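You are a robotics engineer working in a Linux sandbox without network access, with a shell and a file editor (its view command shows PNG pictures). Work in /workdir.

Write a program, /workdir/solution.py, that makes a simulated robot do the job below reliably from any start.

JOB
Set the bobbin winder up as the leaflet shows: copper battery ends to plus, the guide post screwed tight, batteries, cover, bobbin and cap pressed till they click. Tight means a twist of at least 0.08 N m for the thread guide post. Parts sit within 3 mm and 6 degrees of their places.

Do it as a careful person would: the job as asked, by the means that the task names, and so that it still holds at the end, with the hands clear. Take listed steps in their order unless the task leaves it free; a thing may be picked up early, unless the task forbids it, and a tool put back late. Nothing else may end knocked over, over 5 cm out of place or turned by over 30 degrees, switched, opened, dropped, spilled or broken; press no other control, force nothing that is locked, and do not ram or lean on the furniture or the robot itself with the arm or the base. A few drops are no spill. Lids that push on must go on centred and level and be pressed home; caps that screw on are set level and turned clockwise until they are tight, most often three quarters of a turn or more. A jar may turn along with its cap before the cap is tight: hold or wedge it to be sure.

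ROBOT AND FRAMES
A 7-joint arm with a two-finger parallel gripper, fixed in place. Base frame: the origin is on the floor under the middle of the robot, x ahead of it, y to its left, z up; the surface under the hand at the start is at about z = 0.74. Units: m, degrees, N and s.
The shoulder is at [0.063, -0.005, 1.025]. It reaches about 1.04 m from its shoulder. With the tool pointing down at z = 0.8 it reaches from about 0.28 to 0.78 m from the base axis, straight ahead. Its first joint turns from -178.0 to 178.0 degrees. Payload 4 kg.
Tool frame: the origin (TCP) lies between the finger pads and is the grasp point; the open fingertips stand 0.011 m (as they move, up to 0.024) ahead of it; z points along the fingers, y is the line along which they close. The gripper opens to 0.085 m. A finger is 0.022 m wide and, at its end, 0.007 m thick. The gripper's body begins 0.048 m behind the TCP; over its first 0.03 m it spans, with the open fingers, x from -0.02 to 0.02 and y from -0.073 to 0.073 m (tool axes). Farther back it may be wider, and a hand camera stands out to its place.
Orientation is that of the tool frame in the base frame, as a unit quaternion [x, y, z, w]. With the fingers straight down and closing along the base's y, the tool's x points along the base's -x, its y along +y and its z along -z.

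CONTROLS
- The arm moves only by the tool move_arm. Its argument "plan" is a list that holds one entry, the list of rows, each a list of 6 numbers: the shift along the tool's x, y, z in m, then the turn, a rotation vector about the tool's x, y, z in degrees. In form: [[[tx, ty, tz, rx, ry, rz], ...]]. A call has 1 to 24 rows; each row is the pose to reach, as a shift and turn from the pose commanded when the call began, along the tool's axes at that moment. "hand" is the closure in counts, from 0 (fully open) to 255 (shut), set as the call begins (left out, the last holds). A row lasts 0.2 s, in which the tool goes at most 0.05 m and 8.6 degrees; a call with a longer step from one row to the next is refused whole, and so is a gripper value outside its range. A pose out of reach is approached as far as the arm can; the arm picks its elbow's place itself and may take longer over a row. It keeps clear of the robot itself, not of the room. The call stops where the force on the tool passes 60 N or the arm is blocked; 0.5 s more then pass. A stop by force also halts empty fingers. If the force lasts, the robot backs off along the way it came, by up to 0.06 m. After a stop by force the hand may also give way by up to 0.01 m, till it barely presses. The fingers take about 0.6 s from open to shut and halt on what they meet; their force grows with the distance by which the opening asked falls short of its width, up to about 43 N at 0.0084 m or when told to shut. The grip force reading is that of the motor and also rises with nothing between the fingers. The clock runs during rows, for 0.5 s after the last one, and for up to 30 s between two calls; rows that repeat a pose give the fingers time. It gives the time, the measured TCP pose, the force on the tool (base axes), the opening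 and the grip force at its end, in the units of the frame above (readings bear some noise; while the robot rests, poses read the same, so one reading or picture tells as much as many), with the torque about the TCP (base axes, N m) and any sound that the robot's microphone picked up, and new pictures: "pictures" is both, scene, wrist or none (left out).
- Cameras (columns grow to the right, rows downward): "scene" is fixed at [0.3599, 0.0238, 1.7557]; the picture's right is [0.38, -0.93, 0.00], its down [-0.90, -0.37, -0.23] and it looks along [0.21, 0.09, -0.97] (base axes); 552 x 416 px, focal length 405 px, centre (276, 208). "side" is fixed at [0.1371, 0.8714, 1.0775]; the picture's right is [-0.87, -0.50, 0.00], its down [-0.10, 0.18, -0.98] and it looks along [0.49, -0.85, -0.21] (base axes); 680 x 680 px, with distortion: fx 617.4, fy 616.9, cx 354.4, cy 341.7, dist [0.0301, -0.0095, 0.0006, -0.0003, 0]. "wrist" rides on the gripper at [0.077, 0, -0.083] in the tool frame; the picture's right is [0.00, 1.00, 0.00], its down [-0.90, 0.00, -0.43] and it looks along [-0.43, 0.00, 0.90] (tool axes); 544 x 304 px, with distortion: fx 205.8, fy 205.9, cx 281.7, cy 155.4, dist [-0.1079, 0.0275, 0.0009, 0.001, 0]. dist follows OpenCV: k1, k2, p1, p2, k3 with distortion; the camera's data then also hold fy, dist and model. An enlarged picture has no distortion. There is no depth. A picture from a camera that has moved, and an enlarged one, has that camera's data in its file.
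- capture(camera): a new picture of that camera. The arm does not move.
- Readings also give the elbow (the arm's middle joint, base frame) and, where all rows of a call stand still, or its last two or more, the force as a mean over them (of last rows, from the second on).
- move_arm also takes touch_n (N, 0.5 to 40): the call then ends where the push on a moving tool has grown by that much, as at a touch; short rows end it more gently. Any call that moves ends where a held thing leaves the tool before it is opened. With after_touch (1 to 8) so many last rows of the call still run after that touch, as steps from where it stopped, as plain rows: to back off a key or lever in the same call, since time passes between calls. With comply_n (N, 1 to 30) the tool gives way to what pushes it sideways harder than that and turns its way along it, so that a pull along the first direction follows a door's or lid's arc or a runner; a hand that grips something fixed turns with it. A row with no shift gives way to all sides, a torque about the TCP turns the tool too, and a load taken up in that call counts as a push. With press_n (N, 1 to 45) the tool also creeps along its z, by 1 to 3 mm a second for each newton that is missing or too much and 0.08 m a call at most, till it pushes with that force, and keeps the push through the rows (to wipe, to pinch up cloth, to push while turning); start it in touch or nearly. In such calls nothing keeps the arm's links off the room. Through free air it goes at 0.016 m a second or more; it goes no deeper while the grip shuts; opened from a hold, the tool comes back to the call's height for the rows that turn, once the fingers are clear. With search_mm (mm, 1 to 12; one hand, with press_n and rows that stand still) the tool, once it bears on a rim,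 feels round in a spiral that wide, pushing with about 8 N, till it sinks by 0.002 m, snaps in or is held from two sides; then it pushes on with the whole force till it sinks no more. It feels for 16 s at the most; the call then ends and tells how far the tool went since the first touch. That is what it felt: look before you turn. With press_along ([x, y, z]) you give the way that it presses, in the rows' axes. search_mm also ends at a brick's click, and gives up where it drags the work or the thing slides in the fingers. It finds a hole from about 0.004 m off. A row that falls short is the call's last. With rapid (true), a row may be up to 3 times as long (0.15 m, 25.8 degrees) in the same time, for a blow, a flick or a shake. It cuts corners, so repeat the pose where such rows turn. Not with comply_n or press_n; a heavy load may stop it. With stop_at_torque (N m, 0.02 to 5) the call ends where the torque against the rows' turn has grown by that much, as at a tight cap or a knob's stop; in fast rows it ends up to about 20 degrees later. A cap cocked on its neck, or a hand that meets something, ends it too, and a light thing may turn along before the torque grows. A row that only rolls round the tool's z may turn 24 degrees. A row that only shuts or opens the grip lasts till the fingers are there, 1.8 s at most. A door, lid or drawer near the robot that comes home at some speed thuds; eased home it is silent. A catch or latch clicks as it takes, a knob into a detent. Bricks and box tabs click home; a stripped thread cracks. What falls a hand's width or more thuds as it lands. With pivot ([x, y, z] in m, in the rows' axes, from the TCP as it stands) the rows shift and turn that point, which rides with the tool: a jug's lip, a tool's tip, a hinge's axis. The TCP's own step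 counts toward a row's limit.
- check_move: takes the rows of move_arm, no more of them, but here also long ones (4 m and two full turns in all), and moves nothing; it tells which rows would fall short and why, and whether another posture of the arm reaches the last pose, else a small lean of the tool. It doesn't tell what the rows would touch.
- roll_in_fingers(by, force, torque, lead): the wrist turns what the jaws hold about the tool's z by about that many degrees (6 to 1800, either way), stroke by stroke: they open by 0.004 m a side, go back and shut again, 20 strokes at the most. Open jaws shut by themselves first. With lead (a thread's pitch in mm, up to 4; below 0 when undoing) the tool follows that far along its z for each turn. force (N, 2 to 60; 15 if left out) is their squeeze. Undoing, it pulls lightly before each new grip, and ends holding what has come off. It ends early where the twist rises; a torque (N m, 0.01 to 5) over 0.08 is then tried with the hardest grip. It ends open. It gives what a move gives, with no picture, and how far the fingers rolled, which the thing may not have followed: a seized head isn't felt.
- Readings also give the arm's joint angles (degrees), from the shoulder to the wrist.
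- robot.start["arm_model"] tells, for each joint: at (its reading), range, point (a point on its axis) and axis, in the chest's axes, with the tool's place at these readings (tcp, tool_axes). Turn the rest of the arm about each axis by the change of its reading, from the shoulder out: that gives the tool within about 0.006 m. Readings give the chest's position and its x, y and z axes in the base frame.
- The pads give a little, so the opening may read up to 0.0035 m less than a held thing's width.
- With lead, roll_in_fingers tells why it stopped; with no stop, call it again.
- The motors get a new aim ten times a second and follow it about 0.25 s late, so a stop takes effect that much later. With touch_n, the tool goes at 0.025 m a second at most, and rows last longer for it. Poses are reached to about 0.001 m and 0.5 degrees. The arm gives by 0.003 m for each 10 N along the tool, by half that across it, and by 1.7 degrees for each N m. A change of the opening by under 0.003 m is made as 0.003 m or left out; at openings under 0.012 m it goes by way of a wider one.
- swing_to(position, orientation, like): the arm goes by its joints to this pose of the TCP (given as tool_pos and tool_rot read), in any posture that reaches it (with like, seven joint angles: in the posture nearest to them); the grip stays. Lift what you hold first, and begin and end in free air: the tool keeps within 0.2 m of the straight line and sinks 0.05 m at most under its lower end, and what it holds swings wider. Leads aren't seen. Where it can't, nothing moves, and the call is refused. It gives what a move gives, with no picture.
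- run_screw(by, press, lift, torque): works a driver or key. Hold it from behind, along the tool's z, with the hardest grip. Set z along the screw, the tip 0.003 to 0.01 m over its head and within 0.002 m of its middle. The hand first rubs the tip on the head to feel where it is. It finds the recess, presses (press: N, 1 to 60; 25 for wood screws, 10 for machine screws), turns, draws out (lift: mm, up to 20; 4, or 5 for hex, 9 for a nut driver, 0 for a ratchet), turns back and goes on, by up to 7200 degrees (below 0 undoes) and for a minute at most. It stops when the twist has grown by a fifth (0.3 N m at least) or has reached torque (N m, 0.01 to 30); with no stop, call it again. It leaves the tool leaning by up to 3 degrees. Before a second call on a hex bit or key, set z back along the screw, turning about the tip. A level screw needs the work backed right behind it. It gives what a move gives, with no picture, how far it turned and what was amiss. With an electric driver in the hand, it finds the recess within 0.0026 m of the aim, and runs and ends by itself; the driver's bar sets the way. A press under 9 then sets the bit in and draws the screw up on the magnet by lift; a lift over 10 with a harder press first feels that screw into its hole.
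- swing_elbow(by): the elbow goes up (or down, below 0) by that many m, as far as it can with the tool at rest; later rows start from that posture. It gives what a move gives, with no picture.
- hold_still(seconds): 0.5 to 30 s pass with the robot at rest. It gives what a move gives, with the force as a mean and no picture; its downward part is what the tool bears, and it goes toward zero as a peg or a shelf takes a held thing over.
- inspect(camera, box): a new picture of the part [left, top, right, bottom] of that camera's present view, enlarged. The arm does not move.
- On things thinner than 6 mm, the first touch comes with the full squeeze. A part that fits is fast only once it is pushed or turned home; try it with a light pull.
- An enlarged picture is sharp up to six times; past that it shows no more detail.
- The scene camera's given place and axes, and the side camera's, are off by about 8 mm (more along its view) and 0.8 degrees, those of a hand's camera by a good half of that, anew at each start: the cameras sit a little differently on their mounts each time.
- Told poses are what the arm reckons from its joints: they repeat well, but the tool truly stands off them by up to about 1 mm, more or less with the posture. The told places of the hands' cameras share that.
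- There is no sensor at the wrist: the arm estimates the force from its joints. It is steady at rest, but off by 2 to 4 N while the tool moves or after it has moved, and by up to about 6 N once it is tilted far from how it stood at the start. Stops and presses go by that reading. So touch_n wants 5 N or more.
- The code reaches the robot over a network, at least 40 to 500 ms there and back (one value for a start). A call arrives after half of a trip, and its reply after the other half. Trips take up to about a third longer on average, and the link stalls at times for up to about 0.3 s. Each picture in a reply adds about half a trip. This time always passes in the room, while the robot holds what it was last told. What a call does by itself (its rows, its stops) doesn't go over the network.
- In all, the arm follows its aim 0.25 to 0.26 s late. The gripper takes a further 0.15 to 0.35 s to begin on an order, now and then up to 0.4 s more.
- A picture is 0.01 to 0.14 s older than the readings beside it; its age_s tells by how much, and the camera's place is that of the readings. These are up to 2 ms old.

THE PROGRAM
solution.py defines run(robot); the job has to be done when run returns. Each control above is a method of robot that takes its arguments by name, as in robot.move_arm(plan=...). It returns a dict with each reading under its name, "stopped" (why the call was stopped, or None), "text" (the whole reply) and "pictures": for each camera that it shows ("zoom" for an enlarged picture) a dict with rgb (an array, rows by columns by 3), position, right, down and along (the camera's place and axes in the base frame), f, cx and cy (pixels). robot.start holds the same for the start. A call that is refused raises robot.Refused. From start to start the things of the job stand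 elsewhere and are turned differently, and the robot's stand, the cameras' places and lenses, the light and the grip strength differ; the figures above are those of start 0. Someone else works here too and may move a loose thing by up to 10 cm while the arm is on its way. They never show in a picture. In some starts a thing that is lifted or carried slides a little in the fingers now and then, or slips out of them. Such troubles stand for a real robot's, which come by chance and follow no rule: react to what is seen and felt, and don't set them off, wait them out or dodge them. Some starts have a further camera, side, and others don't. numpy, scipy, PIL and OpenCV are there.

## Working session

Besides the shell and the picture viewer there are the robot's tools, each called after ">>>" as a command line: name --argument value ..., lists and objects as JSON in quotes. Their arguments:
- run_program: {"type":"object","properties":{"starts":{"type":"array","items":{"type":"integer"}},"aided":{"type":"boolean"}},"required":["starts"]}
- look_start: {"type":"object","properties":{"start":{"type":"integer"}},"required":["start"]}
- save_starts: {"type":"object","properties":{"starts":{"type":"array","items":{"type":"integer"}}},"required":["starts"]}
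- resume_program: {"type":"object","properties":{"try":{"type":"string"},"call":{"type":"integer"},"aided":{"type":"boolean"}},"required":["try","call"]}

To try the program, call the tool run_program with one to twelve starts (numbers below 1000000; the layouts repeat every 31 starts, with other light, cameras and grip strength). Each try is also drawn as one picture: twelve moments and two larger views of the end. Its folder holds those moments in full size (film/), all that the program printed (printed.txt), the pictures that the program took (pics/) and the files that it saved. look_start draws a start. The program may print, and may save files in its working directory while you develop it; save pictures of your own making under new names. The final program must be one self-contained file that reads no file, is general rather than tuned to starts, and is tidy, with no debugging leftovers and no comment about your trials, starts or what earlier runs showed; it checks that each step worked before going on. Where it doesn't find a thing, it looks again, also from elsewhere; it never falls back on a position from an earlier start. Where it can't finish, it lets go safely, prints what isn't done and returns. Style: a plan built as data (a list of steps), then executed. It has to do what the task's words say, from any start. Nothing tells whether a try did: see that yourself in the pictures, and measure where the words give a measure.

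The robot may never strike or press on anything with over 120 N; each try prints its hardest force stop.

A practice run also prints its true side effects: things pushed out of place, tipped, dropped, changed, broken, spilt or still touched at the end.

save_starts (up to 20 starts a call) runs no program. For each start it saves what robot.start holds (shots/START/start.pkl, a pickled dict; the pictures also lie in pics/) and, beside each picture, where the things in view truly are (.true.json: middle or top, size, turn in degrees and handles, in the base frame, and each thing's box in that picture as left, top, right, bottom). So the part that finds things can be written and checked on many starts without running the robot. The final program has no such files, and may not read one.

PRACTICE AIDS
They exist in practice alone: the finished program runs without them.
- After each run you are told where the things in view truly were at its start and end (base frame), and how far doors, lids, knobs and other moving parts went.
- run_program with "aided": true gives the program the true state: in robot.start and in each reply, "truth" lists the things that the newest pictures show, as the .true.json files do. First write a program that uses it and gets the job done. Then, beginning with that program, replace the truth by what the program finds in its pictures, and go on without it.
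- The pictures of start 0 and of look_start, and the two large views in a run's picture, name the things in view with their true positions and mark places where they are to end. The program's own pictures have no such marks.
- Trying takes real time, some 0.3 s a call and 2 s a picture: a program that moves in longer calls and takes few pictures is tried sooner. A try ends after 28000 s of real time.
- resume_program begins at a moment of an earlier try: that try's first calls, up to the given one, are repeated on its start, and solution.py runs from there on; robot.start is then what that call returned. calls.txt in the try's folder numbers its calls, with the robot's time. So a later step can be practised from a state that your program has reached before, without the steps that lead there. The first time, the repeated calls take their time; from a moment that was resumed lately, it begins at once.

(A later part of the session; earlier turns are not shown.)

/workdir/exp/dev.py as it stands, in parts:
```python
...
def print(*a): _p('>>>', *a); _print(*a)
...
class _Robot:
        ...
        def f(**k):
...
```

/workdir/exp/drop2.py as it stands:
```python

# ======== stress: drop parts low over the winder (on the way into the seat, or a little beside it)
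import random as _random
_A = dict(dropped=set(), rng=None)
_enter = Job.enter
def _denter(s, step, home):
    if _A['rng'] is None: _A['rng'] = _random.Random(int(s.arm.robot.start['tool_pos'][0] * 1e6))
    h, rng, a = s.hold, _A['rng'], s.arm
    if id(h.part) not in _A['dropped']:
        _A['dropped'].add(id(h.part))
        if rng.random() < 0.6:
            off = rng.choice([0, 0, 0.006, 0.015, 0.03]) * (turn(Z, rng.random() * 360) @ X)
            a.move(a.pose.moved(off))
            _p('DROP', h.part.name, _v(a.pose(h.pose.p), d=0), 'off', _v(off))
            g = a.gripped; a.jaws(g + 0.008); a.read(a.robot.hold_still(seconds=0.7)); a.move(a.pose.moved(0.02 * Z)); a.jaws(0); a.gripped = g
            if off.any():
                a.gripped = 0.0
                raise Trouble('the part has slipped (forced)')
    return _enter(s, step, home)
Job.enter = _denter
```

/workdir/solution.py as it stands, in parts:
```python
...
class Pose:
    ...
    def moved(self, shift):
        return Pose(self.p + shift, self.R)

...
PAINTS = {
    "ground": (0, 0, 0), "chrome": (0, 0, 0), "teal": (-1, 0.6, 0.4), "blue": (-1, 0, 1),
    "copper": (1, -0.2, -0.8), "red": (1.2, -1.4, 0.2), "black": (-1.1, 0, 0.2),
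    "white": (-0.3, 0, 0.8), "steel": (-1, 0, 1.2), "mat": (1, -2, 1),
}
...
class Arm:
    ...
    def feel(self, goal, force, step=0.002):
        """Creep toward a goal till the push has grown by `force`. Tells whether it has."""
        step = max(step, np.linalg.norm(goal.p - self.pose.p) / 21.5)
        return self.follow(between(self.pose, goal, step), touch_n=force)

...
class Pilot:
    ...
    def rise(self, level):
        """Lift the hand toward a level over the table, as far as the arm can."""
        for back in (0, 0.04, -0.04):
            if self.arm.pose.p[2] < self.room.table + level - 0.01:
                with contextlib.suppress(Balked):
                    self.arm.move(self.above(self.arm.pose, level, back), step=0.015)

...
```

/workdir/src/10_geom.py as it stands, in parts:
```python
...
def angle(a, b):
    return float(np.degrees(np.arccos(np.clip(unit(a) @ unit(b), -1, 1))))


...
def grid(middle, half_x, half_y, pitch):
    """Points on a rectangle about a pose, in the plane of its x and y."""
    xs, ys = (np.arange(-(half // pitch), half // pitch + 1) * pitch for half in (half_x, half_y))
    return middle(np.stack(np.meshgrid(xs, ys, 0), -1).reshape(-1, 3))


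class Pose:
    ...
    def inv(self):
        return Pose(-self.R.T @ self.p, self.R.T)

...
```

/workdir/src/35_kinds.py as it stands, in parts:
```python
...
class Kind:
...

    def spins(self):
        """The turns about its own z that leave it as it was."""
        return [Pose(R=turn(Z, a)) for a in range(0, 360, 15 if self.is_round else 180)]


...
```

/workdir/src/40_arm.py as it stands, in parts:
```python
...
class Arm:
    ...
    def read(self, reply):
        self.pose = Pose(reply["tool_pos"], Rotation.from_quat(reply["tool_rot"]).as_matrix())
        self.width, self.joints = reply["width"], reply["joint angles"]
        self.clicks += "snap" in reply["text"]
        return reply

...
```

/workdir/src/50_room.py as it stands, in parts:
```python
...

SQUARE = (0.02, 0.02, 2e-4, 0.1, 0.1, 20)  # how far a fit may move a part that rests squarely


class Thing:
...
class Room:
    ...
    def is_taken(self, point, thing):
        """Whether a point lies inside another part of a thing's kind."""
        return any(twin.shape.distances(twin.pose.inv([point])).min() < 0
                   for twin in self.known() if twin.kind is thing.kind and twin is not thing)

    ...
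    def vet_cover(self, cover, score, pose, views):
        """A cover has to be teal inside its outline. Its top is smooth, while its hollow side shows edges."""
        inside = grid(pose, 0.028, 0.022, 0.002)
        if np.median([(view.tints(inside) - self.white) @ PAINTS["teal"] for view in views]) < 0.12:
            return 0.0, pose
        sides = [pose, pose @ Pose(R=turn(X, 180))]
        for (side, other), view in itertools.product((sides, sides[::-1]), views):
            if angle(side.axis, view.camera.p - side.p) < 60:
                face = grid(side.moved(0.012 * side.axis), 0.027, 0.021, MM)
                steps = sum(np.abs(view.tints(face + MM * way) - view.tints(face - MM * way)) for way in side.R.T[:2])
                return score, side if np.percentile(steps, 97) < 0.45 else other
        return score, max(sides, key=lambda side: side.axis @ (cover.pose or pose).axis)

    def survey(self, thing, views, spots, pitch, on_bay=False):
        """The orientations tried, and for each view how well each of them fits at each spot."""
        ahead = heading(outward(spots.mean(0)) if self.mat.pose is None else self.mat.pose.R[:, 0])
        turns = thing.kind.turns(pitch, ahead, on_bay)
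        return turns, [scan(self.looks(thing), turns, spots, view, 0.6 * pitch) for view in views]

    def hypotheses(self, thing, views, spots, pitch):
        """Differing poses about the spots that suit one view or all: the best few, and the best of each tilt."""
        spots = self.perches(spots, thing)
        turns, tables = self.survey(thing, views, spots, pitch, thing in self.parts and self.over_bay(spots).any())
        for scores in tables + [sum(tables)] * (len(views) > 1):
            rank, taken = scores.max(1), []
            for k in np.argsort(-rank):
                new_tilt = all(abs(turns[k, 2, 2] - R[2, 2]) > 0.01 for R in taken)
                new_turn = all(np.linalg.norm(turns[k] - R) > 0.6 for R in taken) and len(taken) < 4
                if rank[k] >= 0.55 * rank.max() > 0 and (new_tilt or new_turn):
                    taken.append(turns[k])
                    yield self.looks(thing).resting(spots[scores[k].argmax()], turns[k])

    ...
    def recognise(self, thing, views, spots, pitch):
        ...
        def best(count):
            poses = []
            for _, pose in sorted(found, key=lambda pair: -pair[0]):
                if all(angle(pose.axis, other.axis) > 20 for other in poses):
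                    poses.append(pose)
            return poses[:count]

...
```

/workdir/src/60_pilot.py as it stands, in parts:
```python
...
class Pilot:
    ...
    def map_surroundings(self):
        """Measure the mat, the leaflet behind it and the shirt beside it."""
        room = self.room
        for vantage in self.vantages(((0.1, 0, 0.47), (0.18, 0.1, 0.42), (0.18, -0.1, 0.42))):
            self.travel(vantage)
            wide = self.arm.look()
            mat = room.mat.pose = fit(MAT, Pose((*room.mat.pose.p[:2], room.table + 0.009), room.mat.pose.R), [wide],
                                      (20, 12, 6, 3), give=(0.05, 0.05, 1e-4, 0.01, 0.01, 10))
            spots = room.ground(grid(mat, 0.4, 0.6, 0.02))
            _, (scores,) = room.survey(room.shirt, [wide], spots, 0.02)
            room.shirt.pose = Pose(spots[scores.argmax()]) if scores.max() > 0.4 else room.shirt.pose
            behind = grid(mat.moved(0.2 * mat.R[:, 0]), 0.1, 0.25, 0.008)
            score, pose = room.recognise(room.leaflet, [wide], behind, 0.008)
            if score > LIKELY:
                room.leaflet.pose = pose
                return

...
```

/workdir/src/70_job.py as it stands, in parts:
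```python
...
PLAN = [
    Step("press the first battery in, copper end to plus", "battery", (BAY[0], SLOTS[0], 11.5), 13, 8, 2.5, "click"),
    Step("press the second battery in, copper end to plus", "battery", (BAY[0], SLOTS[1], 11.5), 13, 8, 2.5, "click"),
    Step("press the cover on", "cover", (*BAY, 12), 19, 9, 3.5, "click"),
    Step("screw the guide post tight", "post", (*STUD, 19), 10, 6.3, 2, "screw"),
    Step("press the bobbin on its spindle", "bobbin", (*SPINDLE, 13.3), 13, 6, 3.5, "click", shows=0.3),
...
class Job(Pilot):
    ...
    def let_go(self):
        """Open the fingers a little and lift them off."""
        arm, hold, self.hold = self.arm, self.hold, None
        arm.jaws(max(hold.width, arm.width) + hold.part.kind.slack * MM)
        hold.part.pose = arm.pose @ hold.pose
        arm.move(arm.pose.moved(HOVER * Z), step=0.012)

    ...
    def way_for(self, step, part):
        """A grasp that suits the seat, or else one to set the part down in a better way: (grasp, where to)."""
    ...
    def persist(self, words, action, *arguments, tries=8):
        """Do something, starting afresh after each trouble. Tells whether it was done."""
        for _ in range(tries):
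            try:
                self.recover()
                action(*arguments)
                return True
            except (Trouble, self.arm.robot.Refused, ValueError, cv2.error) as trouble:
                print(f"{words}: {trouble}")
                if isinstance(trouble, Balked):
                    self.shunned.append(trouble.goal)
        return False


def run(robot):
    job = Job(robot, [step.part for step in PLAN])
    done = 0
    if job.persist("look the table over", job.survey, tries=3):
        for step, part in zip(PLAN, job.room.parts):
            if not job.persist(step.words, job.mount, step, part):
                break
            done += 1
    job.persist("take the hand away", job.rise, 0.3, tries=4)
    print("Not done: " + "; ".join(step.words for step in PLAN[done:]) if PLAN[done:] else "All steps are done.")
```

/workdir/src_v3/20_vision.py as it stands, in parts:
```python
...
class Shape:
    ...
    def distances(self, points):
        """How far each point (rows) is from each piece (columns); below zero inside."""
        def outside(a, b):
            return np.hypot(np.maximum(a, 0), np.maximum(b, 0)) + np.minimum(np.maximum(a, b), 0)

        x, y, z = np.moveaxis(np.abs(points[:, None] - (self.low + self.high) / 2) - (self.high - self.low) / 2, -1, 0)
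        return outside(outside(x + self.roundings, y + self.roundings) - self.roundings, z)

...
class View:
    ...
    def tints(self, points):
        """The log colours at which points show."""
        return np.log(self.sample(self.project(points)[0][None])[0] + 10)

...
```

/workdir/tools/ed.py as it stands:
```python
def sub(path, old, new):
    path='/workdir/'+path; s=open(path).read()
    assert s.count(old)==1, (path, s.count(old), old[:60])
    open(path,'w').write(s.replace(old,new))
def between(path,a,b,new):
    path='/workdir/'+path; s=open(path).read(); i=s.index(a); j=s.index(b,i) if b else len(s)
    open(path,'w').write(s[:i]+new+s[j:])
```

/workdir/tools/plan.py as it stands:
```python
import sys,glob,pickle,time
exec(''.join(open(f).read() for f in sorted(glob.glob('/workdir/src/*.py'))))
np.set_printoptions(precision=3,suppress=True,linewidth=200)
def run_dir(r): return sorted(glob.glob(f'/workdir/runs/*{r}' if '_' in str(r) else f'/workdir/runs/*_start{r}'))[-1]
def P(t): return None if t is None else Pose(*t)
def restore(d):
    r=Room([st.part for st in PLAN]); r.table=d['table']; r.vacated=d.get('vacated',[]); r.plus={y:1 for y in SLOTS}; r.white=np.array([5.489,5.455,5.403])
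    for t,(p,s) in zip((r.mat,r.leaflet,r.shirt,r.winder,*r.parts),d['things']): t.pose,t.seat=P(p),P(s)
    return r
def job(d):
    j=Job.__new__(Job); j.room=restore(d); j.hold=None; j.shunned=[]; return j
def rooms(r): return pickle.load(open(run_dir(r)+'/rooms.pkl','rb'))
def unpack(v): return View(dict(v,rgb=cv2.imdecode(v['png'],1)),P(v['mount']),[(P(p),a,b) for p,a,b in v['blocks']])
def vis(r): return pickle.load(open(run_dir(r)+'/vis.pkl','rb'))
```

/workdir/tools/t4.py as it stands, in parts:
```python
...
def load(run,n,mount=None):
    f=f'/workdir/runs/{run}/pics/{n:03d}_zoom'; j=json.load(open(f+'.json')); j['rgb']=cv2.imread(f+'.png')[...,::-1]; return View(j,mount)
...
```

```bash
cd /workdir && nproc && cat > /tmp/t.py <<'EOF'
exec(open('/workdir/tools/plan.py').read())
import multiprocessing as mp
def one(f):
    out=[]
    for d in pickle.load(open(f,'rb')):
        if d.get('step',9)>1: continue
        j=job(d); st=PLAN[d['step']]; part=j.room.parts[d['step']]
        t=time.time()
        try:
            (tool,hold),via=j.way_for(st,part)
            if via or abs(hold.pose.p[0])>0.008 or time.time()-t>5: out.append(f"{f[14:27]} {d['call']} {'via' if via else 'direct'} t{angle(tool.axis,-Z):.0f} {hold.pose.p*1000} {time.time()-t:.0f}s")
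            else: out.append('.')
        except Trouble as e: out.append(f"{f[14:27]} {d['call']} {e}")
    return out
fs=sorted(glob.glob('/workdir/runs/02[2-9]*/rooms.pkl'))
with mp.Pool(4) as p: res=sum(p.map(one,fs),[])
print(len(res)); print('\n'.join(r for r in res if r!='.'))
EOF
OMP_NUM_THREADS=1 python3 /tmp/t.py
```

```text
2
49
```

```bash
cd /workdir && cat > /tmp/e.py <<'EOF'
import sys; sys.path.insert(0,'tools')
from ed import sub
sub('src/70_job.py', '''                    self.shunned.append(trouble.goal)
        return False

''', '''                    self.shunned.append(trouble.goal)
        return False

    def retire(self):
        """End with the hand empty and high. What cannot be set down elsewhere is lowered till it rests where it is."""
        if not self.persist("take the hand away", self.rise, 0.3, tries=4):
            with contextlib.suppress(Trouble, self.arm.robot.Refused):
                if self.hold:
                    self.arm.feel(self.arm.pose.moved((self.room.table - self.arm.pose.p[2]) * Z), 6)
                    self.let_go()
                self.rise(0.3)

''')
sub('src/70_job.py', '''    job.persist("take the hand away", job.rise, 0.3, tries=4)
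''', '''    job.retire()
''')
EOF
python3 /tmp/e.py; awk 'length>120{print FILENAME": "FNR}' src/*.py; cat src/*.py exp/dev.py exp/drop2.py > solution.py; python3 -c "import ast;ast.parse(open('solution.py').read())"
```

```text
(no output)
```

>>> run_program --starts '[4,12,14,15,16,17]' --aided true

```text
start 4: the program ran to its end; ended at 677 s after 575 calls; force stops 0; side effects: none; picture: runs/038_start4/film.png
truly, at the start (base frame, m): bobbin winder middle [0.546, 0.077, 0.791], turned -17.0 degrees; winding spool middle [0.673, 0.422, 0.761], turned 161.0 degrees; battery middle [0.513, -0.07, 0.756], turned -90.0 degrees; battery middle [0.563, -0.07, 0.756], turned -90.0 degrees; battery cover middle [0.682, -0.055, 0.761], turned -77.0 degrees; thread guide post middle [0.711, 0.082, 0.757], turned -25.0 degrees; empty bobbin middle [0.681, 0.317, 0.755], turned -170.0 degrees; spool cap middle [0.555, 0.183, 0.757], turned 89.0 degrees; bobbin winder board middle [0.587, 0.12, 0.746], turned -90.0 degrees
truly, at the end (base frame, m): bobbin winder middle [0.546, 0.077, 0.791], turned -17.0 degrees; winding spool middle [0.49, 0.089, 0.824], turned 171.0 degrees; battery middle [0.597, 0.078, 0.79], turned -18.0 degrees; battery middle [0.589, 0.053, 0.79], turned -17.0 degrees; battery cover middle [0.593, 0.065, 0.791], turned -16.0 degrees; thread guide post middle [0.476, 0.071, 0.798], turned 101.0 degrees; empty bobbin middle [0.528, 0.058, 0.793], turned -163.0 degrees; spool cap middle [0.555, 0.183, 0.757], turned 90.0 degrees; bobbin winder board middle [0.587, 0.12, 0.746], turned -90.0 degrees; bobbin winder leaflet middle [0.877, 0.256, 0.873], turned -86.0 degrees
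put the spool on its pin: the part has slipped (forced)
put the spool on its pin: the spool was not found
put the spool on its pin: the spool was not found
put the spool on its pin: the spool was not found
put the spool on its pin: the spool was not found
put the spool on its pin: the spool was not found
put the spool on its pin: the spool was not found
put the spool on its pin: the spool was not found
Not done: put the spool on its pin; press the cap on

start 12: the program ran to its end; ended at 801 s after 379 calls; force stops 0; side effects: none; picture: runs/038_start12/film.png
truly, at the start (base frame, m): bobbin winder middle [0.652, 0.178, 0.791], turned 41.0 degrees; winding spool middle [0.571, 0.388, 0.77], turned 68.0 degrees; battery middle [0.552, -0.002, 0.756], turned -95.0 degrees; battery middle [0.601, -0.006, 0.756], turned -95.0 degrees; battery cover middle [0.699, 0.018, 0.761], turned -156.0 degrees; thread guide post middle [0.463, 0.338, 0.751], turned -167.0 degrees; empty bobbin middle [0.621, 0.314, 0.755], turned 17.0 degrees; spool cap middle [0.491, 0.224, 0.748], turned 64.0 degrees; bobbin winder board middle [0.641, 0.181, 0.746], turned -95.0 degrees
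truly, at the end (base frame, m): bobbin winder middle [0.652, 0.175, 0.791], turned 42.0 degrees; winding spool middle [0.597, 0.158, 0.8], turned 60.0 degrees; battery middle [0.678, 0.218, 0.791], turned 43.0 degrees; battery middle [0.695, 0.199, 0.79], turned 43.0 degrees; battery cover middle [0.686, 0.209, 0.791], turned -138.0 degrees; thread guide post middle [0.621, 0.112, 0.798], turned -154.0 degrees; empty bobbin middle [0.66, 0.149, 0.793], turned 17.0 degrees; spool cap middle [0.598, 0.158, 0.83], turned 54.0 degrees; bobbin winder board middle [0.641, 0.181, 0.746], turned -95.0 degrees
press the second battery in, copper end to plus: the part has slipped (forced)
All steps are done.

start 14: the program ran to its end; ended at 669 s after 348 calls; force stops 0; side effects: none; picture: runs/038_start14/film.png
truly, at the start (base frame, m): bobbin winder middle [0.514, 0.251, 0.791], turned -90.0 degrees; winding spool middle [0.378, 0.385, 0.761], turned -105.0 degrees; battery middle [0.46, 0.061, 0.756], turned -90.0 degrees; battery middle [0.51, 0.061, 0.756], turned -90.0 degrees; battery cover middle [0.634, 0.249, 0.761], turned 79.0 degrees; thread guide post middle [0.362, 0.062, 0.751], turned 101.0 degrees; empty bobbin middle [0.67, 0.347, 0.746], turned -2.0 degrees; spool cap middle [0.572, 0.388, 0.757], turned -150.0 degrees; bobbin winder board middle [0.534, 0.251, 0.746], turned -90.0 degrees
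truly, at the end (base frame, m): bobbin winder middle [0.514, 0.251, 0.791], turned -90.0 degrees; winding spool middle [0.538, 0.303, 0.8], turned -127.0 degrees; battery middle [0.529, 0.203, 0.79], turned -90.0 degrees; battery middle [0.503, 0.203, 0.79], turned -90.0 degrees; battery cover middle [0.516, 0.203, 0.791], turned 90.0 degrees; thread guide post middle [0.488, 0.317, 0.798], turned -70.0 degrees; empty bobbin middle [0.49, 0.263, 0.793], turned -63.0 degrees; spool cap middle [0.538, 0.303, 0.83], turned -167.0 degrees; bobbin winder board middle [0.534, 0.251, 0.746], turned -90.0 degrees; bobbin winder leaflet middle [0.8, 0.345, 0.873], turned -91.0 degrees
press the cover on: the part has slipped (forced)
press the bobbin on its spindle: the part has slipped (forced)
put the spool on its pin: the part has slipped (forced)
All steps are done.

start 15: the program ran to its end; ended at 1339 s after 766 calls; force stops 0; side effects: none; picture: runs/038_start15/film.png
truly, at the start (base frame, m): bobbin winder middle [0.581, 0.179, 0.791], turned 23.0 degrees; winding spool middle [0.641, 0.44, 0.77], turned 84.0 degrees; battery middle [0.495, 0.024, 0.756], turned -90.0 degrees; battery middle [0.545, 0.024, 0.756], turned -90.0 degrees; battery cover middle [0.692, -0.035, 0.759], turned 19.0 degrees; thread guide post middle [0.368, 0.242, 0.751], turned -74.0 degrees; empty bobbin middle [0.644, 0.398, 0.755], turned 105.0 degrees; spool cap middle [0.388, 0.429, 0.748], turned 6.0 degrees; teal t-shirt middle [0.747, -0.221, 0.768], its own corners (two of the hem, then the upper outer ends) [[0.684, -0.203, 0.742], [0.713, -0.29, 0.742], [0.743, -0.317, 0.741], [0.703, -0.138, 0.741]], the middle of its top edge [0.847,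 -0.242, 0.742], 20% lying open
truly, at the end (base frame, m): bobbin winder middle [0.581, 0.179, 0.791], turned 23.0 degrees; winding spool middle [0.524, 0.18, 0.8], turned -51.0 degrees; battery middle [0.619, 0.211, 0.79], turned 23.0 degrees; battery middle [0.629, 0.187, 0.791], turned 23.0 degrees; battery cover middle [0.624, 0.199, 0.791], turned 23.0 degrees; thread guide post middle [0.53, 0.129, 0.798], turned 166.0 degrees; empty bobbin middle [0.579, 0.152, 0.793], turned 52.0 degrees; spool cap middle [0.553, 0.147, 0.79], turned 137.0 degrees; bobbin winder board middle [0.568, 0.214, 0.746], turned -90.0 degrees
press the first battery in, copper end to plus: the part has slipped (forced)
press the second battery in, copper end to plus: the part has slipped (forced)
press the cover on: the cover was not found
put the spool on its pin: the part has slipped (forced)
press the cap on: the part has slipped (forced)
press the cap on: the cap cannot be reached
press the cap on: the cap cannot be reached
press the cap on: the cap cannot be reached
press the cap on: the cap cannot be reached
press the cap on: the cap cannot be reached
press the cap on: the cap cannot be reached
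press the cap on: the cap cannot be reached
Not done: press the cap on

start 16: the program ran to its end; ended at 1728 s after 1025 calls; force stops 0; side effects: bw cell0 on the floor; picture: runs/038_start16/film.png
truly, at the start (base frame, m): bobbin winder middle [0.634, 0.188, 0.791], turned -173.0 degrees; winding spool middle [0.667, 0.026, 0.77], turned 2.0 degrees; battery middle [0.52, -0.008, 0.756], turned -93.0 degrees; battery middle [0.57, -0.01, 0.756], turned -93.0 degrees; battery cover middle [0.595, -0.1, 0.759], turned -179.0 degrees; thread guide post middle [0.436, 0.447, 0.751], turned -35.0 degrees; empty bobbin middle [0.602, 0.286, 0.755], turned 175.0 degrees; spool cap middle [0.43, 0.14, 0.748], turned 133.0 degrees
truly, at the end (base frame, m): bobbin winder middle [0.635, 0.188, 0.791], turned -173.0 degrees; winding spool middle [0.667, 0.026, 0.77], turned 2.0 degrees; battery middle [0.313, -0.005, 0.007], turned 108.0 degrees; battery middle [0.586, 0.194, 0.791], turned -174.0 degrees; battery cover middle [0.595, -0.1, 0.759], turned -179.0 degrees; thread guide post middle [0.436, 0.447, 0.751], turned -35.0 degrees; empty bobbin middle [0.602, 0.286, 0.755], turned 175.0 degrees; spool cap middle [0.43, 0.14, 0.748], turned 133.0 degrees; bobbin winder board middle [0.603, 0.179, 0.746], turned -93.0 degrees; bobbin winder leaflet middle [0.867, 0.29, 0.873], turned -94.0 degrees
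press the second battery in, copper end to plus: the part has slipped out of the fingers
press the second battery in, copper end to plus: the battery was not found
press the second battery in, copper end to plus: the battery was not found
press the second battery in, copper end to plus: the battery was not found
press the second battery in, copper end to plus: the battery was not found
press the second battery in, copper end to plus: the battery was not found
press the second battery in, copper end to plus: the battery was not found
press the second battery in, copper end to plus: the battery was not found
Not done: press the second battery in, copper end to plus; press the cover on; screw the guide post tight; press the bobbin on its spindle; put the spool on its pin; press the cap on

start 17: the program ran to its end; ended at 741 s after 369 calls; force stops 0; side effects: none; picture: runs/038_start17/film.png
truly, at the start (base frame, m): bobbin winder middle [0.402, 0.481, 0.791], turned 62.0 degrees; winding spool middle [0.494, 0.278, 0.761], turned -13.0 degrees; battery middle [0.594, 0.376, 0.756], turned -2.0 degrees; battery middle [0.596, 0.426, 0.756], turned -2.0 degrees; battery cover middle [0.607, 0.302, 0.757], turned 30.0 degrees; thread guide post middle [0.213, 0.275, 0.751], turned 3.0 degrees; empty bobbin middle [0.209, 0.57, 0.755], turned 28.0 degrees; spool cap middle [0.263, 0.371, 0.757], turned 29.0 degrees; bobbin winder board middle [0.407, 0.457, 0.746], turned -2.0 degrees
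truly, at the end (base frame, m): bobbin winder middle [0.403, 0.481, 0.791], turned 62.0 degrees; winding spool middle [0.357, 0.446, 0.8], turned -7.0 degrees; battery middle [0.412, 0.53, 0.79], turned 62.0 degrees; battery middle [0.435, 0.518, 0.79], turned 62.0 degrees; battery cover middle [0.423, 0.524, 0.791], turned 62.0 degrees; thread guide post middle [0.394, 0.411, 0.798], turned -158.0 degrees; empty bobbin middle [0.418, 0.459, 0.793], turned 39.0 degrees; spool cap middle [0.357, 0.447, 0.83], turned 53.0 degrees; bobbin winder board middle [0.407, 0.457, 0.746], turned -2.0 degrees; bobbin winder leaflet middle [0.281, 0.729, 0.873], turned 0.0 degrees
screw the guide post tight: the part has slipped (forced)
press the cap on: the part has slipped (forced)
All steps are done.
```

```bash
cd /workdir && grep -n "DROP\|>>>" runs/038_start4/dev.txt | head -8; sed -n '/DROP spool/,$p' runs/038_start4/dev.txt | cut -c1-170 | head -8; echo; sed -n '/survey/,$p' runs/038_start16/dev.txt | cut -c1-170 | head -28; echo; grep -B6 -A4 "cover was not found" runs/038_start15/dev.txt | cut -c1-170
```

```text
25:94#65 DROP battery (590 53 827) off (0.0 0.0 0.0)
38:144#102 DROP battery (597 77 829) off (-0.0 0.0 0.0)
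78:303#203 DROP post (476 71 835) off (0.0 0.0 0.0)
91:455#254 DROP bobbin (528 59 830) off (0.0 0.0 0.0)
104:502#291 DROP spool (497 102 879) off (-7.6 -13.0 0.0)
105:508#295 >>> put the spool on its pin: the part has slipped (forced)
107:530#335 >>> put the spool on its pin: the spool was not found
109:554#375 >>> put the spool on its pin: the spool was not found
502#291 DROP spool (497 102 879) off (-7.6 -13.0 0.0)
508#295 >>> put the spool on its pin: the part has slipped (forced)
530#335 seek FAILED spool 22 12 18 25 10 10 26 38 39 16 18 10 25 23 17 13 10 15 16 19 10 19 15 17 21 20 36 13 21 7
530#335 >>> put the spool on its pin: the spool was not found
554#375 seek FAILED spool 22 12 14 11 32 9 25 39 17 25 10 16 20 23 14 17 13 14 21 20 12 16 13 7 26 22 23 9 13 28
554#375 >>> put the spool on its pin: the spool was not found
579#415 seek FAILED spool 21 17 13 16 19 18 26 38 15 39 11 18 23 24 17 10 13 14 16 19 19 12 8 15 18 20 15 16 14 12
579#415 >>> put the spool on its pin: the spool was not found

141#81 survey shirt (782 -270 740) t0 az0 [47s]
149#85 recognise battery 0.78 (570 -9 756) t90 az-93 err(-0.3 1.0 -0.1) tt9 
149#85 way_for battery direct (570 -9 776) t0 r88 slant90 w14/25 
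157#88 confirm battery True 0.90 (-0.1 -0.5 0.0) 0.1 
166#93 pick 0.95 d(0.2 -0.4 -0.2) -0.9 w14.5 
169#95 check_hold 0.94 d(-0.0 0.2 -1.4) 2.4 w14.5 
169#96 confirm winder True 0.92 (-0.0 -0.3 -0.1) -0.1 
169#96 line_up (585 194 810) t3 r-14 q(22 44 3 78 -3 58 -12) 
176#99 feel 6N touch home(0.7 -0.4 5.4) 
180#100 feel 14N touch home(0.5 -0.1 0.9) SNAP 
187#106 height_over_seat battery 0.76 W0.85 True off(-0.2 -0.2 0.0) err(-0.8 0.5 -0.7) tt8 
192#110 recognise battery 0.76 (520 -7 756) t90 az-93 err(-0.0 1.1 0.2) tt9 
192#110 way_for battery direct (520 -7 776) t0 r88 slant90 w14/25 
201#113 confirm battery True 0.92 (-0.1 0.1 -0.0) 0.2 
209#118 pick 0.96 d(0.2 -0.6 -0.7) 0.2 w14.5 
211#119 !! move_arm ['stopped in row 3: the held thing left the tool; the commanded pose is now the measured one'] w 0.0 q (-9 38 -16 97 9 46 59)
211#119 >>> press the second battery in, copper end to plus: the part has slipped out of the fingers
212#120 !! move_arm ['heard: thud'] w 0.0 q (-9 35 -17 95 8 52 60)
228#131 seek battery 54 40 28 17 38 38 70 (587 198 798) t90 az-173 err(0.9 4.3 6.9) tt8 [8s]
236#135 recognise battery 0.34 (585 197 799) t68 az-180 err(-1.0 2.6 8.4) tt8 [4s]
255#146 seek battery 56 38 35 19 33 25 67 (587 198 798) t90 az-173 err(1.3 4.4 6.9) tt8 [8s]
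263#150 recognise battery 0.29 (589 199 807) t113 az-166 err(3.2 5.3 15.5) tt8 [4s]
311#182 seek battery 22 39 35 37 23 39 32 21 20 32 50 49 34 40 29 15 27 32 41 25 28 41 (590 179 813) t113 az165 err(3.9 -15.4 21.6) tt8 [22s]
324#186 recognise battery 0.33 (588 190 807) t113 az178 err(1.9 -3.5 15.5) tt8 [5s]
324#186 recognise split (-0.7 1.4 0.0) [5s]
368#218 seek battery 34 20 35 38 33 32 23 27 20 29 33 32 16 14 50 25 17 32 41 24 28 25 (554 155 786) t90 az97 err(-31.8 -38.5 -5.0) tt8 [19s]
379#222 recognise battery 0.26 (569 175 792) t90 az94 err(-17.4 -19.2 1.0) tt8 
379#222 recognise split (-1.0 1.1 0.0) 

410#306 seek cover 47 0 0 18 0 0 0 0 0 0 28 0 59 0 50 22 0 22 0 0 0 0 0 0 (692 -38 760) t0 az19 err(0.4 -2.8 1.4) tt9 [22s]
421#310 recognise cover 0.37 (689 -47 761) t0 az110 err(-3.4 -11.7 1.5) tt9 
421#310 recognise split (0.6 -1.9 0.0) 
459#344 seek cover 48 22 0 0 19 0 0 0 0 0 27 0 58 20 50 22 22 19 0 0 0 0 0 0 (692 -38 760) t0 az19 err(0.2 -2.6 1.4) tt9 [21s]
469#348 recognise cover 0.41 (689 -47 761) t0 az110 err(-3.4 -11.6 1.5) tt9 
469#348 recognise split (0.2 -1.0 -0.0) 
469#348 >>> press the cover on: the cover was not found
513#383 seek cover 48 61 16 23 16 0 0 0 0 0 0 0 50 31 0 0 58 0 61 49 22 0 18 0 78 (623 205 812) t90 az113 err(-68.7 239.6 52.8) tt9 [24s]
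520#387 recognise cover 0.00 (635 210 823) t90 az113 err(-57.4 245.4 64.4) tt9 [5s]
520#387 recognise split (1.6 0.7 -0.0) [5s]
565#422 seek cover 48 62 17 0 20 0 0 0 0 0 0 0 49 28 0 0 61 21 62 49 0 21 22 0 79 (623 205 812) t90 az113 err(-68.7 239.8 52.8) tt9 [24s]
```

View /workdir/runs/038_start4/film.png

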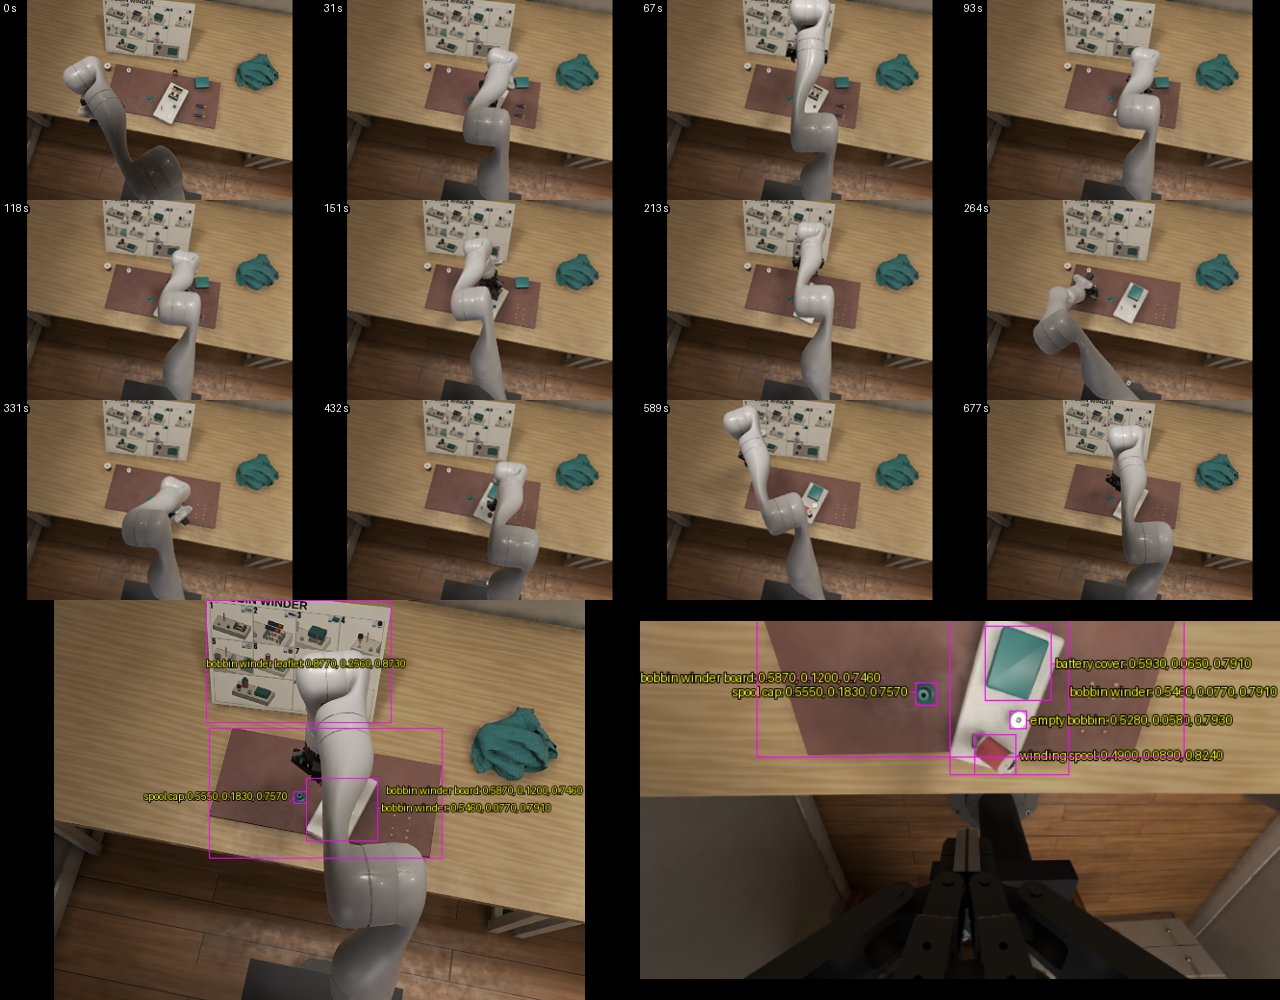

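```bash
cd /workdir && grep "cover" runs/038_start15/dev.txt | cut -c1-150 | head -24; cat tools/bench.py; cat > /tmp/t.py <<'EOF'
exec(open('/workdir/tools/plan.py').read())
vs=[v for v in vis('038_start15') if v['name']=='cover']
ims=[]
for v in vs[:2]:
    ims.append(np.hstack([unpack(x).rgb[...,::-1] for x in v['views']]))
cv2.imwrite('/workdir/v/a.jpg',np.vstack(ims))
EOF
python3 /tmp/t.py
```

```text
90#68 seek cover 48 61 22 0 0 20 0 0 0 0 0 23 50 26 58 0 27 0 62 47 0 21 19 0 0 0 0 0 0 0 (696 -37 768) t90 az111 err(4.3 -1.9 9.3) tt9 [21s]
268#192 recognise cover 0.41 (689 -47 761) t0 az110 err(-3.3 -11.6 1.5) tt9 
313#227 seek cover 48 61 0 0 18 0 0 0 0 0 0 0 50 27 0 0 59 0 61 43 0 23 0 0 78 (623 204 812) t90 az113 err(-69.3 239.3 52.8) tt9 [24s]
320#231 recognise cover 0.00 (646 197 820) t89 az113 err(-45.9 232.2 61.5) tt9 [5s]
361#268 seek cover 48 62 0 0 0 18 0 0 0 0 0 50 27 0 58 0 61 50 21 0 22 0 0 0 0 0 0 (692 -38 767) t94 az113 err(0.1 -3.4 8.4) tt9 [21s]
372#272 recognise cover 0.37 (689 -46 761) t0 az110 err(-3.4 -11.4 1.5) tt9 
410#306 seek cover 47 0 0 18 0 0 0 0 0 0 28 0 59 0 50 22 0 22 0 0 0 0 0 0 (692 -38 760) t0 az19 err(0.4 -2.8 1.4) tt9 [22s]
421#310 recognise cover 0.37 (689 -47 761) t0 az110 err(-3.4 -11.7 1.5) tt9 
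459#344 seek cover 48 22 0 0 19 0 0 0 0 0 27 0 58 20 50 22 22 19 0 0 0 0 0 0 (692 -38 760) t0 az19 err(0.2 -2.6 1.4) tt9 [21s]
469#348 recognise cover 0.41 (689 -47 761) t0 az110 err(-3.4 -11.6 1.5) tt9 
469#348 >>> press the cover on: the cover was not found
513#383 seek cover 48 61 16 23 16 0 0 0 0 0 0 0 50 31 0 0 58 0 61 49 22 0 18 0 78 (623 205 812) t90 az113 err(-68.7 239.6 52.8) tt9 [24s]
520#387 recognise cover 0.00 (635 210 823) t90 az113 err(-57.4 245.4 64.4) tt9 [5s]
565#422 seek cover 48 62 17 0 20 0 0 0 0 0 0 0 49 28 0 0 61 21 62 49 0 21 22 0 79 (623 205 812) t90 az113 err(-68.7 239.8 52.8) tt9 [24s]
572#426 recognise cover 0.00 (631 191 790) t0 az112 err(-61.4 226.3 31.2) tt9 [5s]
606#451 seek cover 48 62 0 0 20 0 0 0 0 0 0 46 30 0 61 0 76 (692 -39 756) t6 az21 err(-0.3 -4.2 -2.8) tt9 [15s]
613#455 recognise cover 0.40 (689 -46 761) t0 az111 err(-3.4 -11.5 1.5) tt9 
651#489 seek cover 48 22 0 0 19 0 0 0 0 0 27 0 59 0 45 22 22 0 0 0 0 0 0 0 (692 -38 760) t0 az19 err(0.2 -2.8 1.4) tt9 [20s]
661#493 recognise cover 0.40 (689 -47 761) t0 az110 err(-3.4 -11.7 1.5) tt9 
699#527 seek cover 48 0 0 0 0 0 0 0 0 0 26 0 59 0 49 21 19 22 0 0 0 0 0 0 (693 -38 757) t6 az19 err(0.8 -2.9 -1.6) tt9 [21s]
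709#531 recognise cover 0.77 (692 -38 760) t8 az19 err(-0.0 -2.9 0.8) tt9 
709#531 way_for cover direct (694 -39 775) t8 r22 slant0 w55/66 
714#534 confirm cover True 0.95 (0.9 0.6 0.0) 0.2 
726#543 DROP cover (626 197 834) off (0.0 -0.0 0.0)
# offline benchmark of two-view recognition on all saved cases, with the views in both orders
exec(open('/workdir/tools/plan.py').read())
import multiprocessing as mp, os
cv2.setNumThreads(1)
def cases():
    out=[]
    for f in [f for f in sorted(glob.glob('/workdir/runs/*/vis.pkl')) if '018_start69' not in f]:
        seen=set()
        for d in pickle.load(open(f,'rb')):
            if not d['truth'] or d['name']=='winder' or 'mount' not in d['views'][0]: continue
            t=min(d['truth'],key=lambda t:np.linalg.norm(t['centre']-d['spots'].mean(0)))
            key=(d['name'],tuple(np.round(t['centre'],2)))
            if key in seen or np.linalg.norm((t['centre']-d['spots'].mean(0))[:2])>0.02: continue
            seen.add(key); out+=[(f.split('/')[-2],d,t,o) for o in (1,-1)]
    return out
def one(c):
    run,d,t,o=c
    r=restore(d['room']); views=[unpack(v) for v in d['views']][::o]
    th=next((p for p in r.parts if p.name==d['name'] and not p.seat),None)
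    t0=time.process_time(); sc,p=r.recognise(th,views,d['spots']+(0 if o>0 else np.array([.0007,-.0006,0])),d['pitch'])
    e=(p.p-t['centre'])*1000; tilt=angle(p.axis,Z)
    te=0 if d['name']=='battery' else min(abs(tilt-t['tilt']),abs(180-tilt-t['tilt']) if d['name'] in('spool','bobbin') else 999)
    return run,d['call'],d['name'],o,sc,e,te,time.process_time()-t0
if __name__=='__main__':
    C=[c for c in cases() if len(sys.argv)<2 or c[1]['name'] in sys.argv[1:]]
    with mp.Pool(os.cpu_count()) as p: R=p.map(one,C,chunksize=2)
    for r in R:
        if r[4]<0.55 or np.abs(r[5]).max()>3 or r[6]>5: print(r[0],r[1],r[2],r[3],f"{r[4]:.2f}",r[5].round(1),round(r[6]))
    for n in sorted({r[2] for r in R}):
        s=np.array([r[4] for r in R if r[2]==n]); print(n,len(s),np.percentile(s,[0,5,25,50]).round(2),'cpu',np.mean([r[7] for r in R if r[2]==n]).round(1))[ WARN:0@0.353] global loadsave.cpp:1063 imwrite_ Unsupported depth image for selected encoder is fallbacked to CV_8U.
```

View /workdir/v/a.jpg

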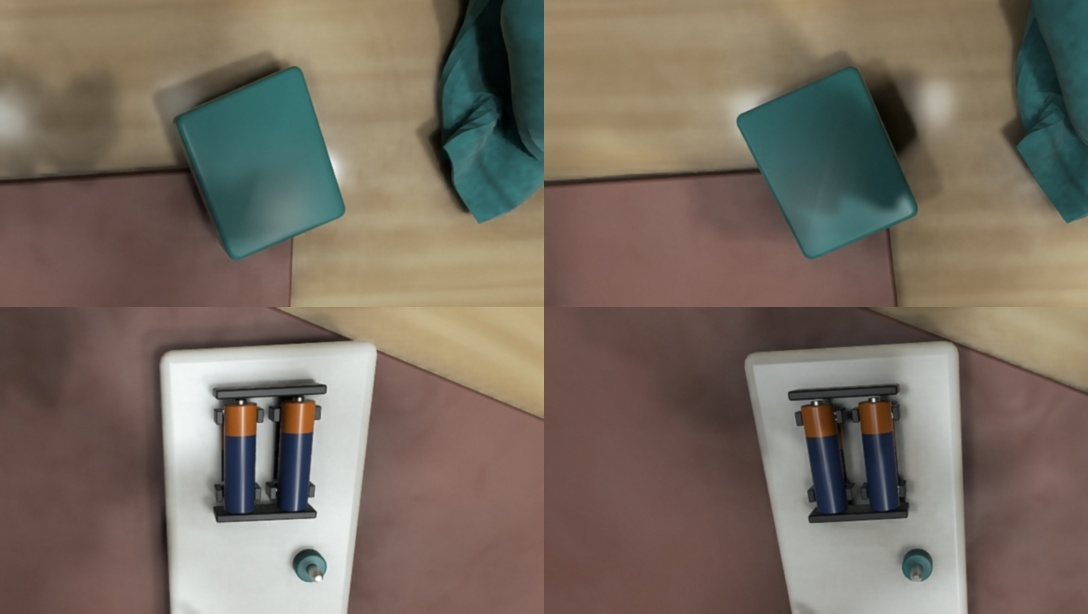

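```bash
cd /workdir && cat > /tmp/t.py <<'EOF'
exec(open('/workdir/tools/plan.py').read())
rows=[]
for f in sorted(glob.glob('/workdir/runs/*/vis.pkl')):
    if '018_start69' in f: continue
    for d in pickle.load(open(f,'rb')):
        if d['name']!='cover' or not d['truth'] or 'mount' not in d['views'][0]: continue
        views=[unpack(v) for v in d['views']]; pose=P(d['got'][1])
        m=re.search(r'white (\S+)',open(f.replace('vis.pkl','dev.txt')).read()) if 0 else None
        inside=grid(pose,.028,.022,.002); white=np.array([5.489,5.455,5.403])
        t=np.vstack([v.tints(inside)-white for v in views])
        ok=np.linalg.norm(d['truth'][0]['centre']-pose.p)<0.02
        rows.append((ok,f[14:26],np.median(t@(-1,.6,.4)),np.median(t@(-1,1.3,-.3))))
T=np.array([r[2:] for r in rows if r[0]]); print(len(T),np.percentile(T,[0,2,10,50],axis=0).round(2))
print([(r[1],round(r[2],2),round(r[3],2)) for r in rows if not r[0]])
EOF
python3 /tmp/t.py; cp -r src /tmp/src_before; cat > /tmp/e.py <<'EOF'
import sys; sys.path.insert(0,'tools')
from ed import sub
sub('src/50_room.py', '''                if all(angle(pose.axis, other.axis) > 20 for other in poses):
''', '''                if all(thing.kind.differs(pose, other) for other in poses):
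''')
sub('src/35_kinds.py', '''    def spins(self):
''', '''    def differs(self, a, b):
        """Whether it is turned clearly differently in two poses."""
        return angle(a.axis, b.axis) > 20 or not self.is_round and 20 < angle(a.R[:, 0], b.R[:, 0]) < 160

    def spins(self):
''')
sub('src/50_room.py', '''        """Whether a point lies inside another part of a thing's kind."""
        return any(twin.shape.distances(twin.pose.inv([point])).min() < 0
''', '''        """Whether a point lies inside another part of a thing's kind, or too near it for the thing's middle."""
        return any(twin.shape.distances(twin.pose.inv([point])).min() < 0.004
''')
EOF
python3 /tmp/e.py; OMP_NUM_THREADS=1 timeout 570 python3 tools/bench.py cover
```

```text
85 [[0.22 0.24]
 [0.26 0.26]
 [0.28 0.28]
 [0.44 0.43]]
[('038_start15/', np.float64(0.06), np.float64(0.04)), ('038_start15/', np.float64(0.07), np.float64(0.04)), ('038_start15/', np.float64(0.07), np.float64(0.04))]
022_start85 119 cover 1 0.85 [1.3 0.8 3.4] 1
022_start85 119 cover -1 0.85 [1.3 0.8 3.4] 1
028_start95 155 cover 1 0.53 [0.4 0.9 1.5] 0
028_start95 155 cover -1 0.53 [0.4 0.9 1.5] 0
029_start110 103 cover 1 0.54 [-1.6  0.4 -1.5] 5
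029_start110 103 cover -1 0.55 [-1.4  0.3 -1.1] 6
038_start15 192 cover 1 0.77 [-0.3 -3.   0.1] 1
038_start15 192 cover -1 0.77 [-0.3 -3.1  0. ] 1
cover 134 [0.53 0.56 0.66 0.81] cpu 1.6
```

```bash
cd /workdir && cat > /tmp/e.py <<'EOF'
import sys; sys.path.insert(0,'tools')
from ed import sub
sub('src/50_room.py', '''@ PAINTS["teal"] for view in views]) < 0.12:''', '''@ GREEN for view in views]) < 0.12:''')
sub('src/50_room.py', '''# how far a fit may move a part that rests squarely
''', '''# how far a fit may move a part that rests squarely
GREEN = (-1, 1.3, -0.3)  # the mix in which teal stands out from grey and from blue
''')
EOF
python3 /tmp/e.py; sed -i 's/def survey(self, thing/def sweep(self, thing/; s/self\.survey(thing/self.sweep(thing/' src/50_room.py; sed -i 's/room\.survey(room\.shirt/room.sweep(room.shirt/' src/60_pilot.py; grep -n "survey\|sweep" src/*.py | cut -c1-140; awk 'length>120{print FILENAME": "FNR}' src/*.py; cat src/*.py > solution.py; python3 -c "
import ast,builtins,re
s=open('solution.py').read(); t=ast.parse(s)
names=[n.name for n in ast.walk(t) if isinstance(n,(ast.FunctionDef,ast.ClassDef)) and not n.name.startswith('__')]
names+=[x.id for n in t.body if isinstance(n,ast.Assign) for tg in n.targets for x in ast.walk(tg) if isinstance(x,ast.Name)]
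print('unused:',[n for n in set(names) if len(re.findall(r'\b'+n+r'\b',s))<2])
exec(s)"; grep -n -i "open(\|pickle\|truth\|start [0-9]\|trial\|debug" solution.py; wc -l solution.py; rm -rf src_v4; cp -r src src_v4; OMP_NUM_THREADS=1 timeout 570 python3 tools/bench.py cover battery
```

```text
src/50_room.py:111:    def sweep(self, thing, views, spots, pitch, on_bay=False):
src/50_room.py:120:        turns, tables = self.sweep(thing, views, spots, pitch, thing in self.parts and self.over_bay(spots).any())
src/50_room.py:178:        _, (scores,) = self.sweep(thing, [view], spots, pitch)
src/60_pilot.py:146:            _, (scores,) = room.sweep(room.shirt, [wide], spots, 0.02)
src/60_pilot.py:239:    def survey(self):
src/70_job.py:349:    if job.persist("look the table over", job.survey, tries=3):
unused: ['run']
1506 solution.py
022_start85 119 cover 1 0.85 [1.3 0.8 3.4] 1
022_start85 119 cover -1 0.85 [1.3 0.8 3.4] 1
028_start95 155 cover 1 0.53 [0.4 0.9 1.5] 0
028_start95 155 cover -1 0.53 [0.4 0.9 1.5] 0
029_start110 103 cover 1 0.54 [-1.6  0.4 -1.5] 5
029_start110 103 cover -1 0.55 [-1.4  0.3 -1.1] 6
038_start15 192 cover 1 0.77 [-0.3 -3.   0.1] 1
038_start15 192 cover -1 0.77 [-0.3 -3.1  0. ] 1
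038_start16 135 battery 1 0.31 [-0.7  3.2 10.3] 0
038_start16 135 battery -1 0.30 [ 4.1 -0.6 12.8] 0
battery 254 [0.3  0.72 0.76 0.79] cpu 1.5
cover 134 [0.53 0.56 0.66 0.81] cpu 1.6
```

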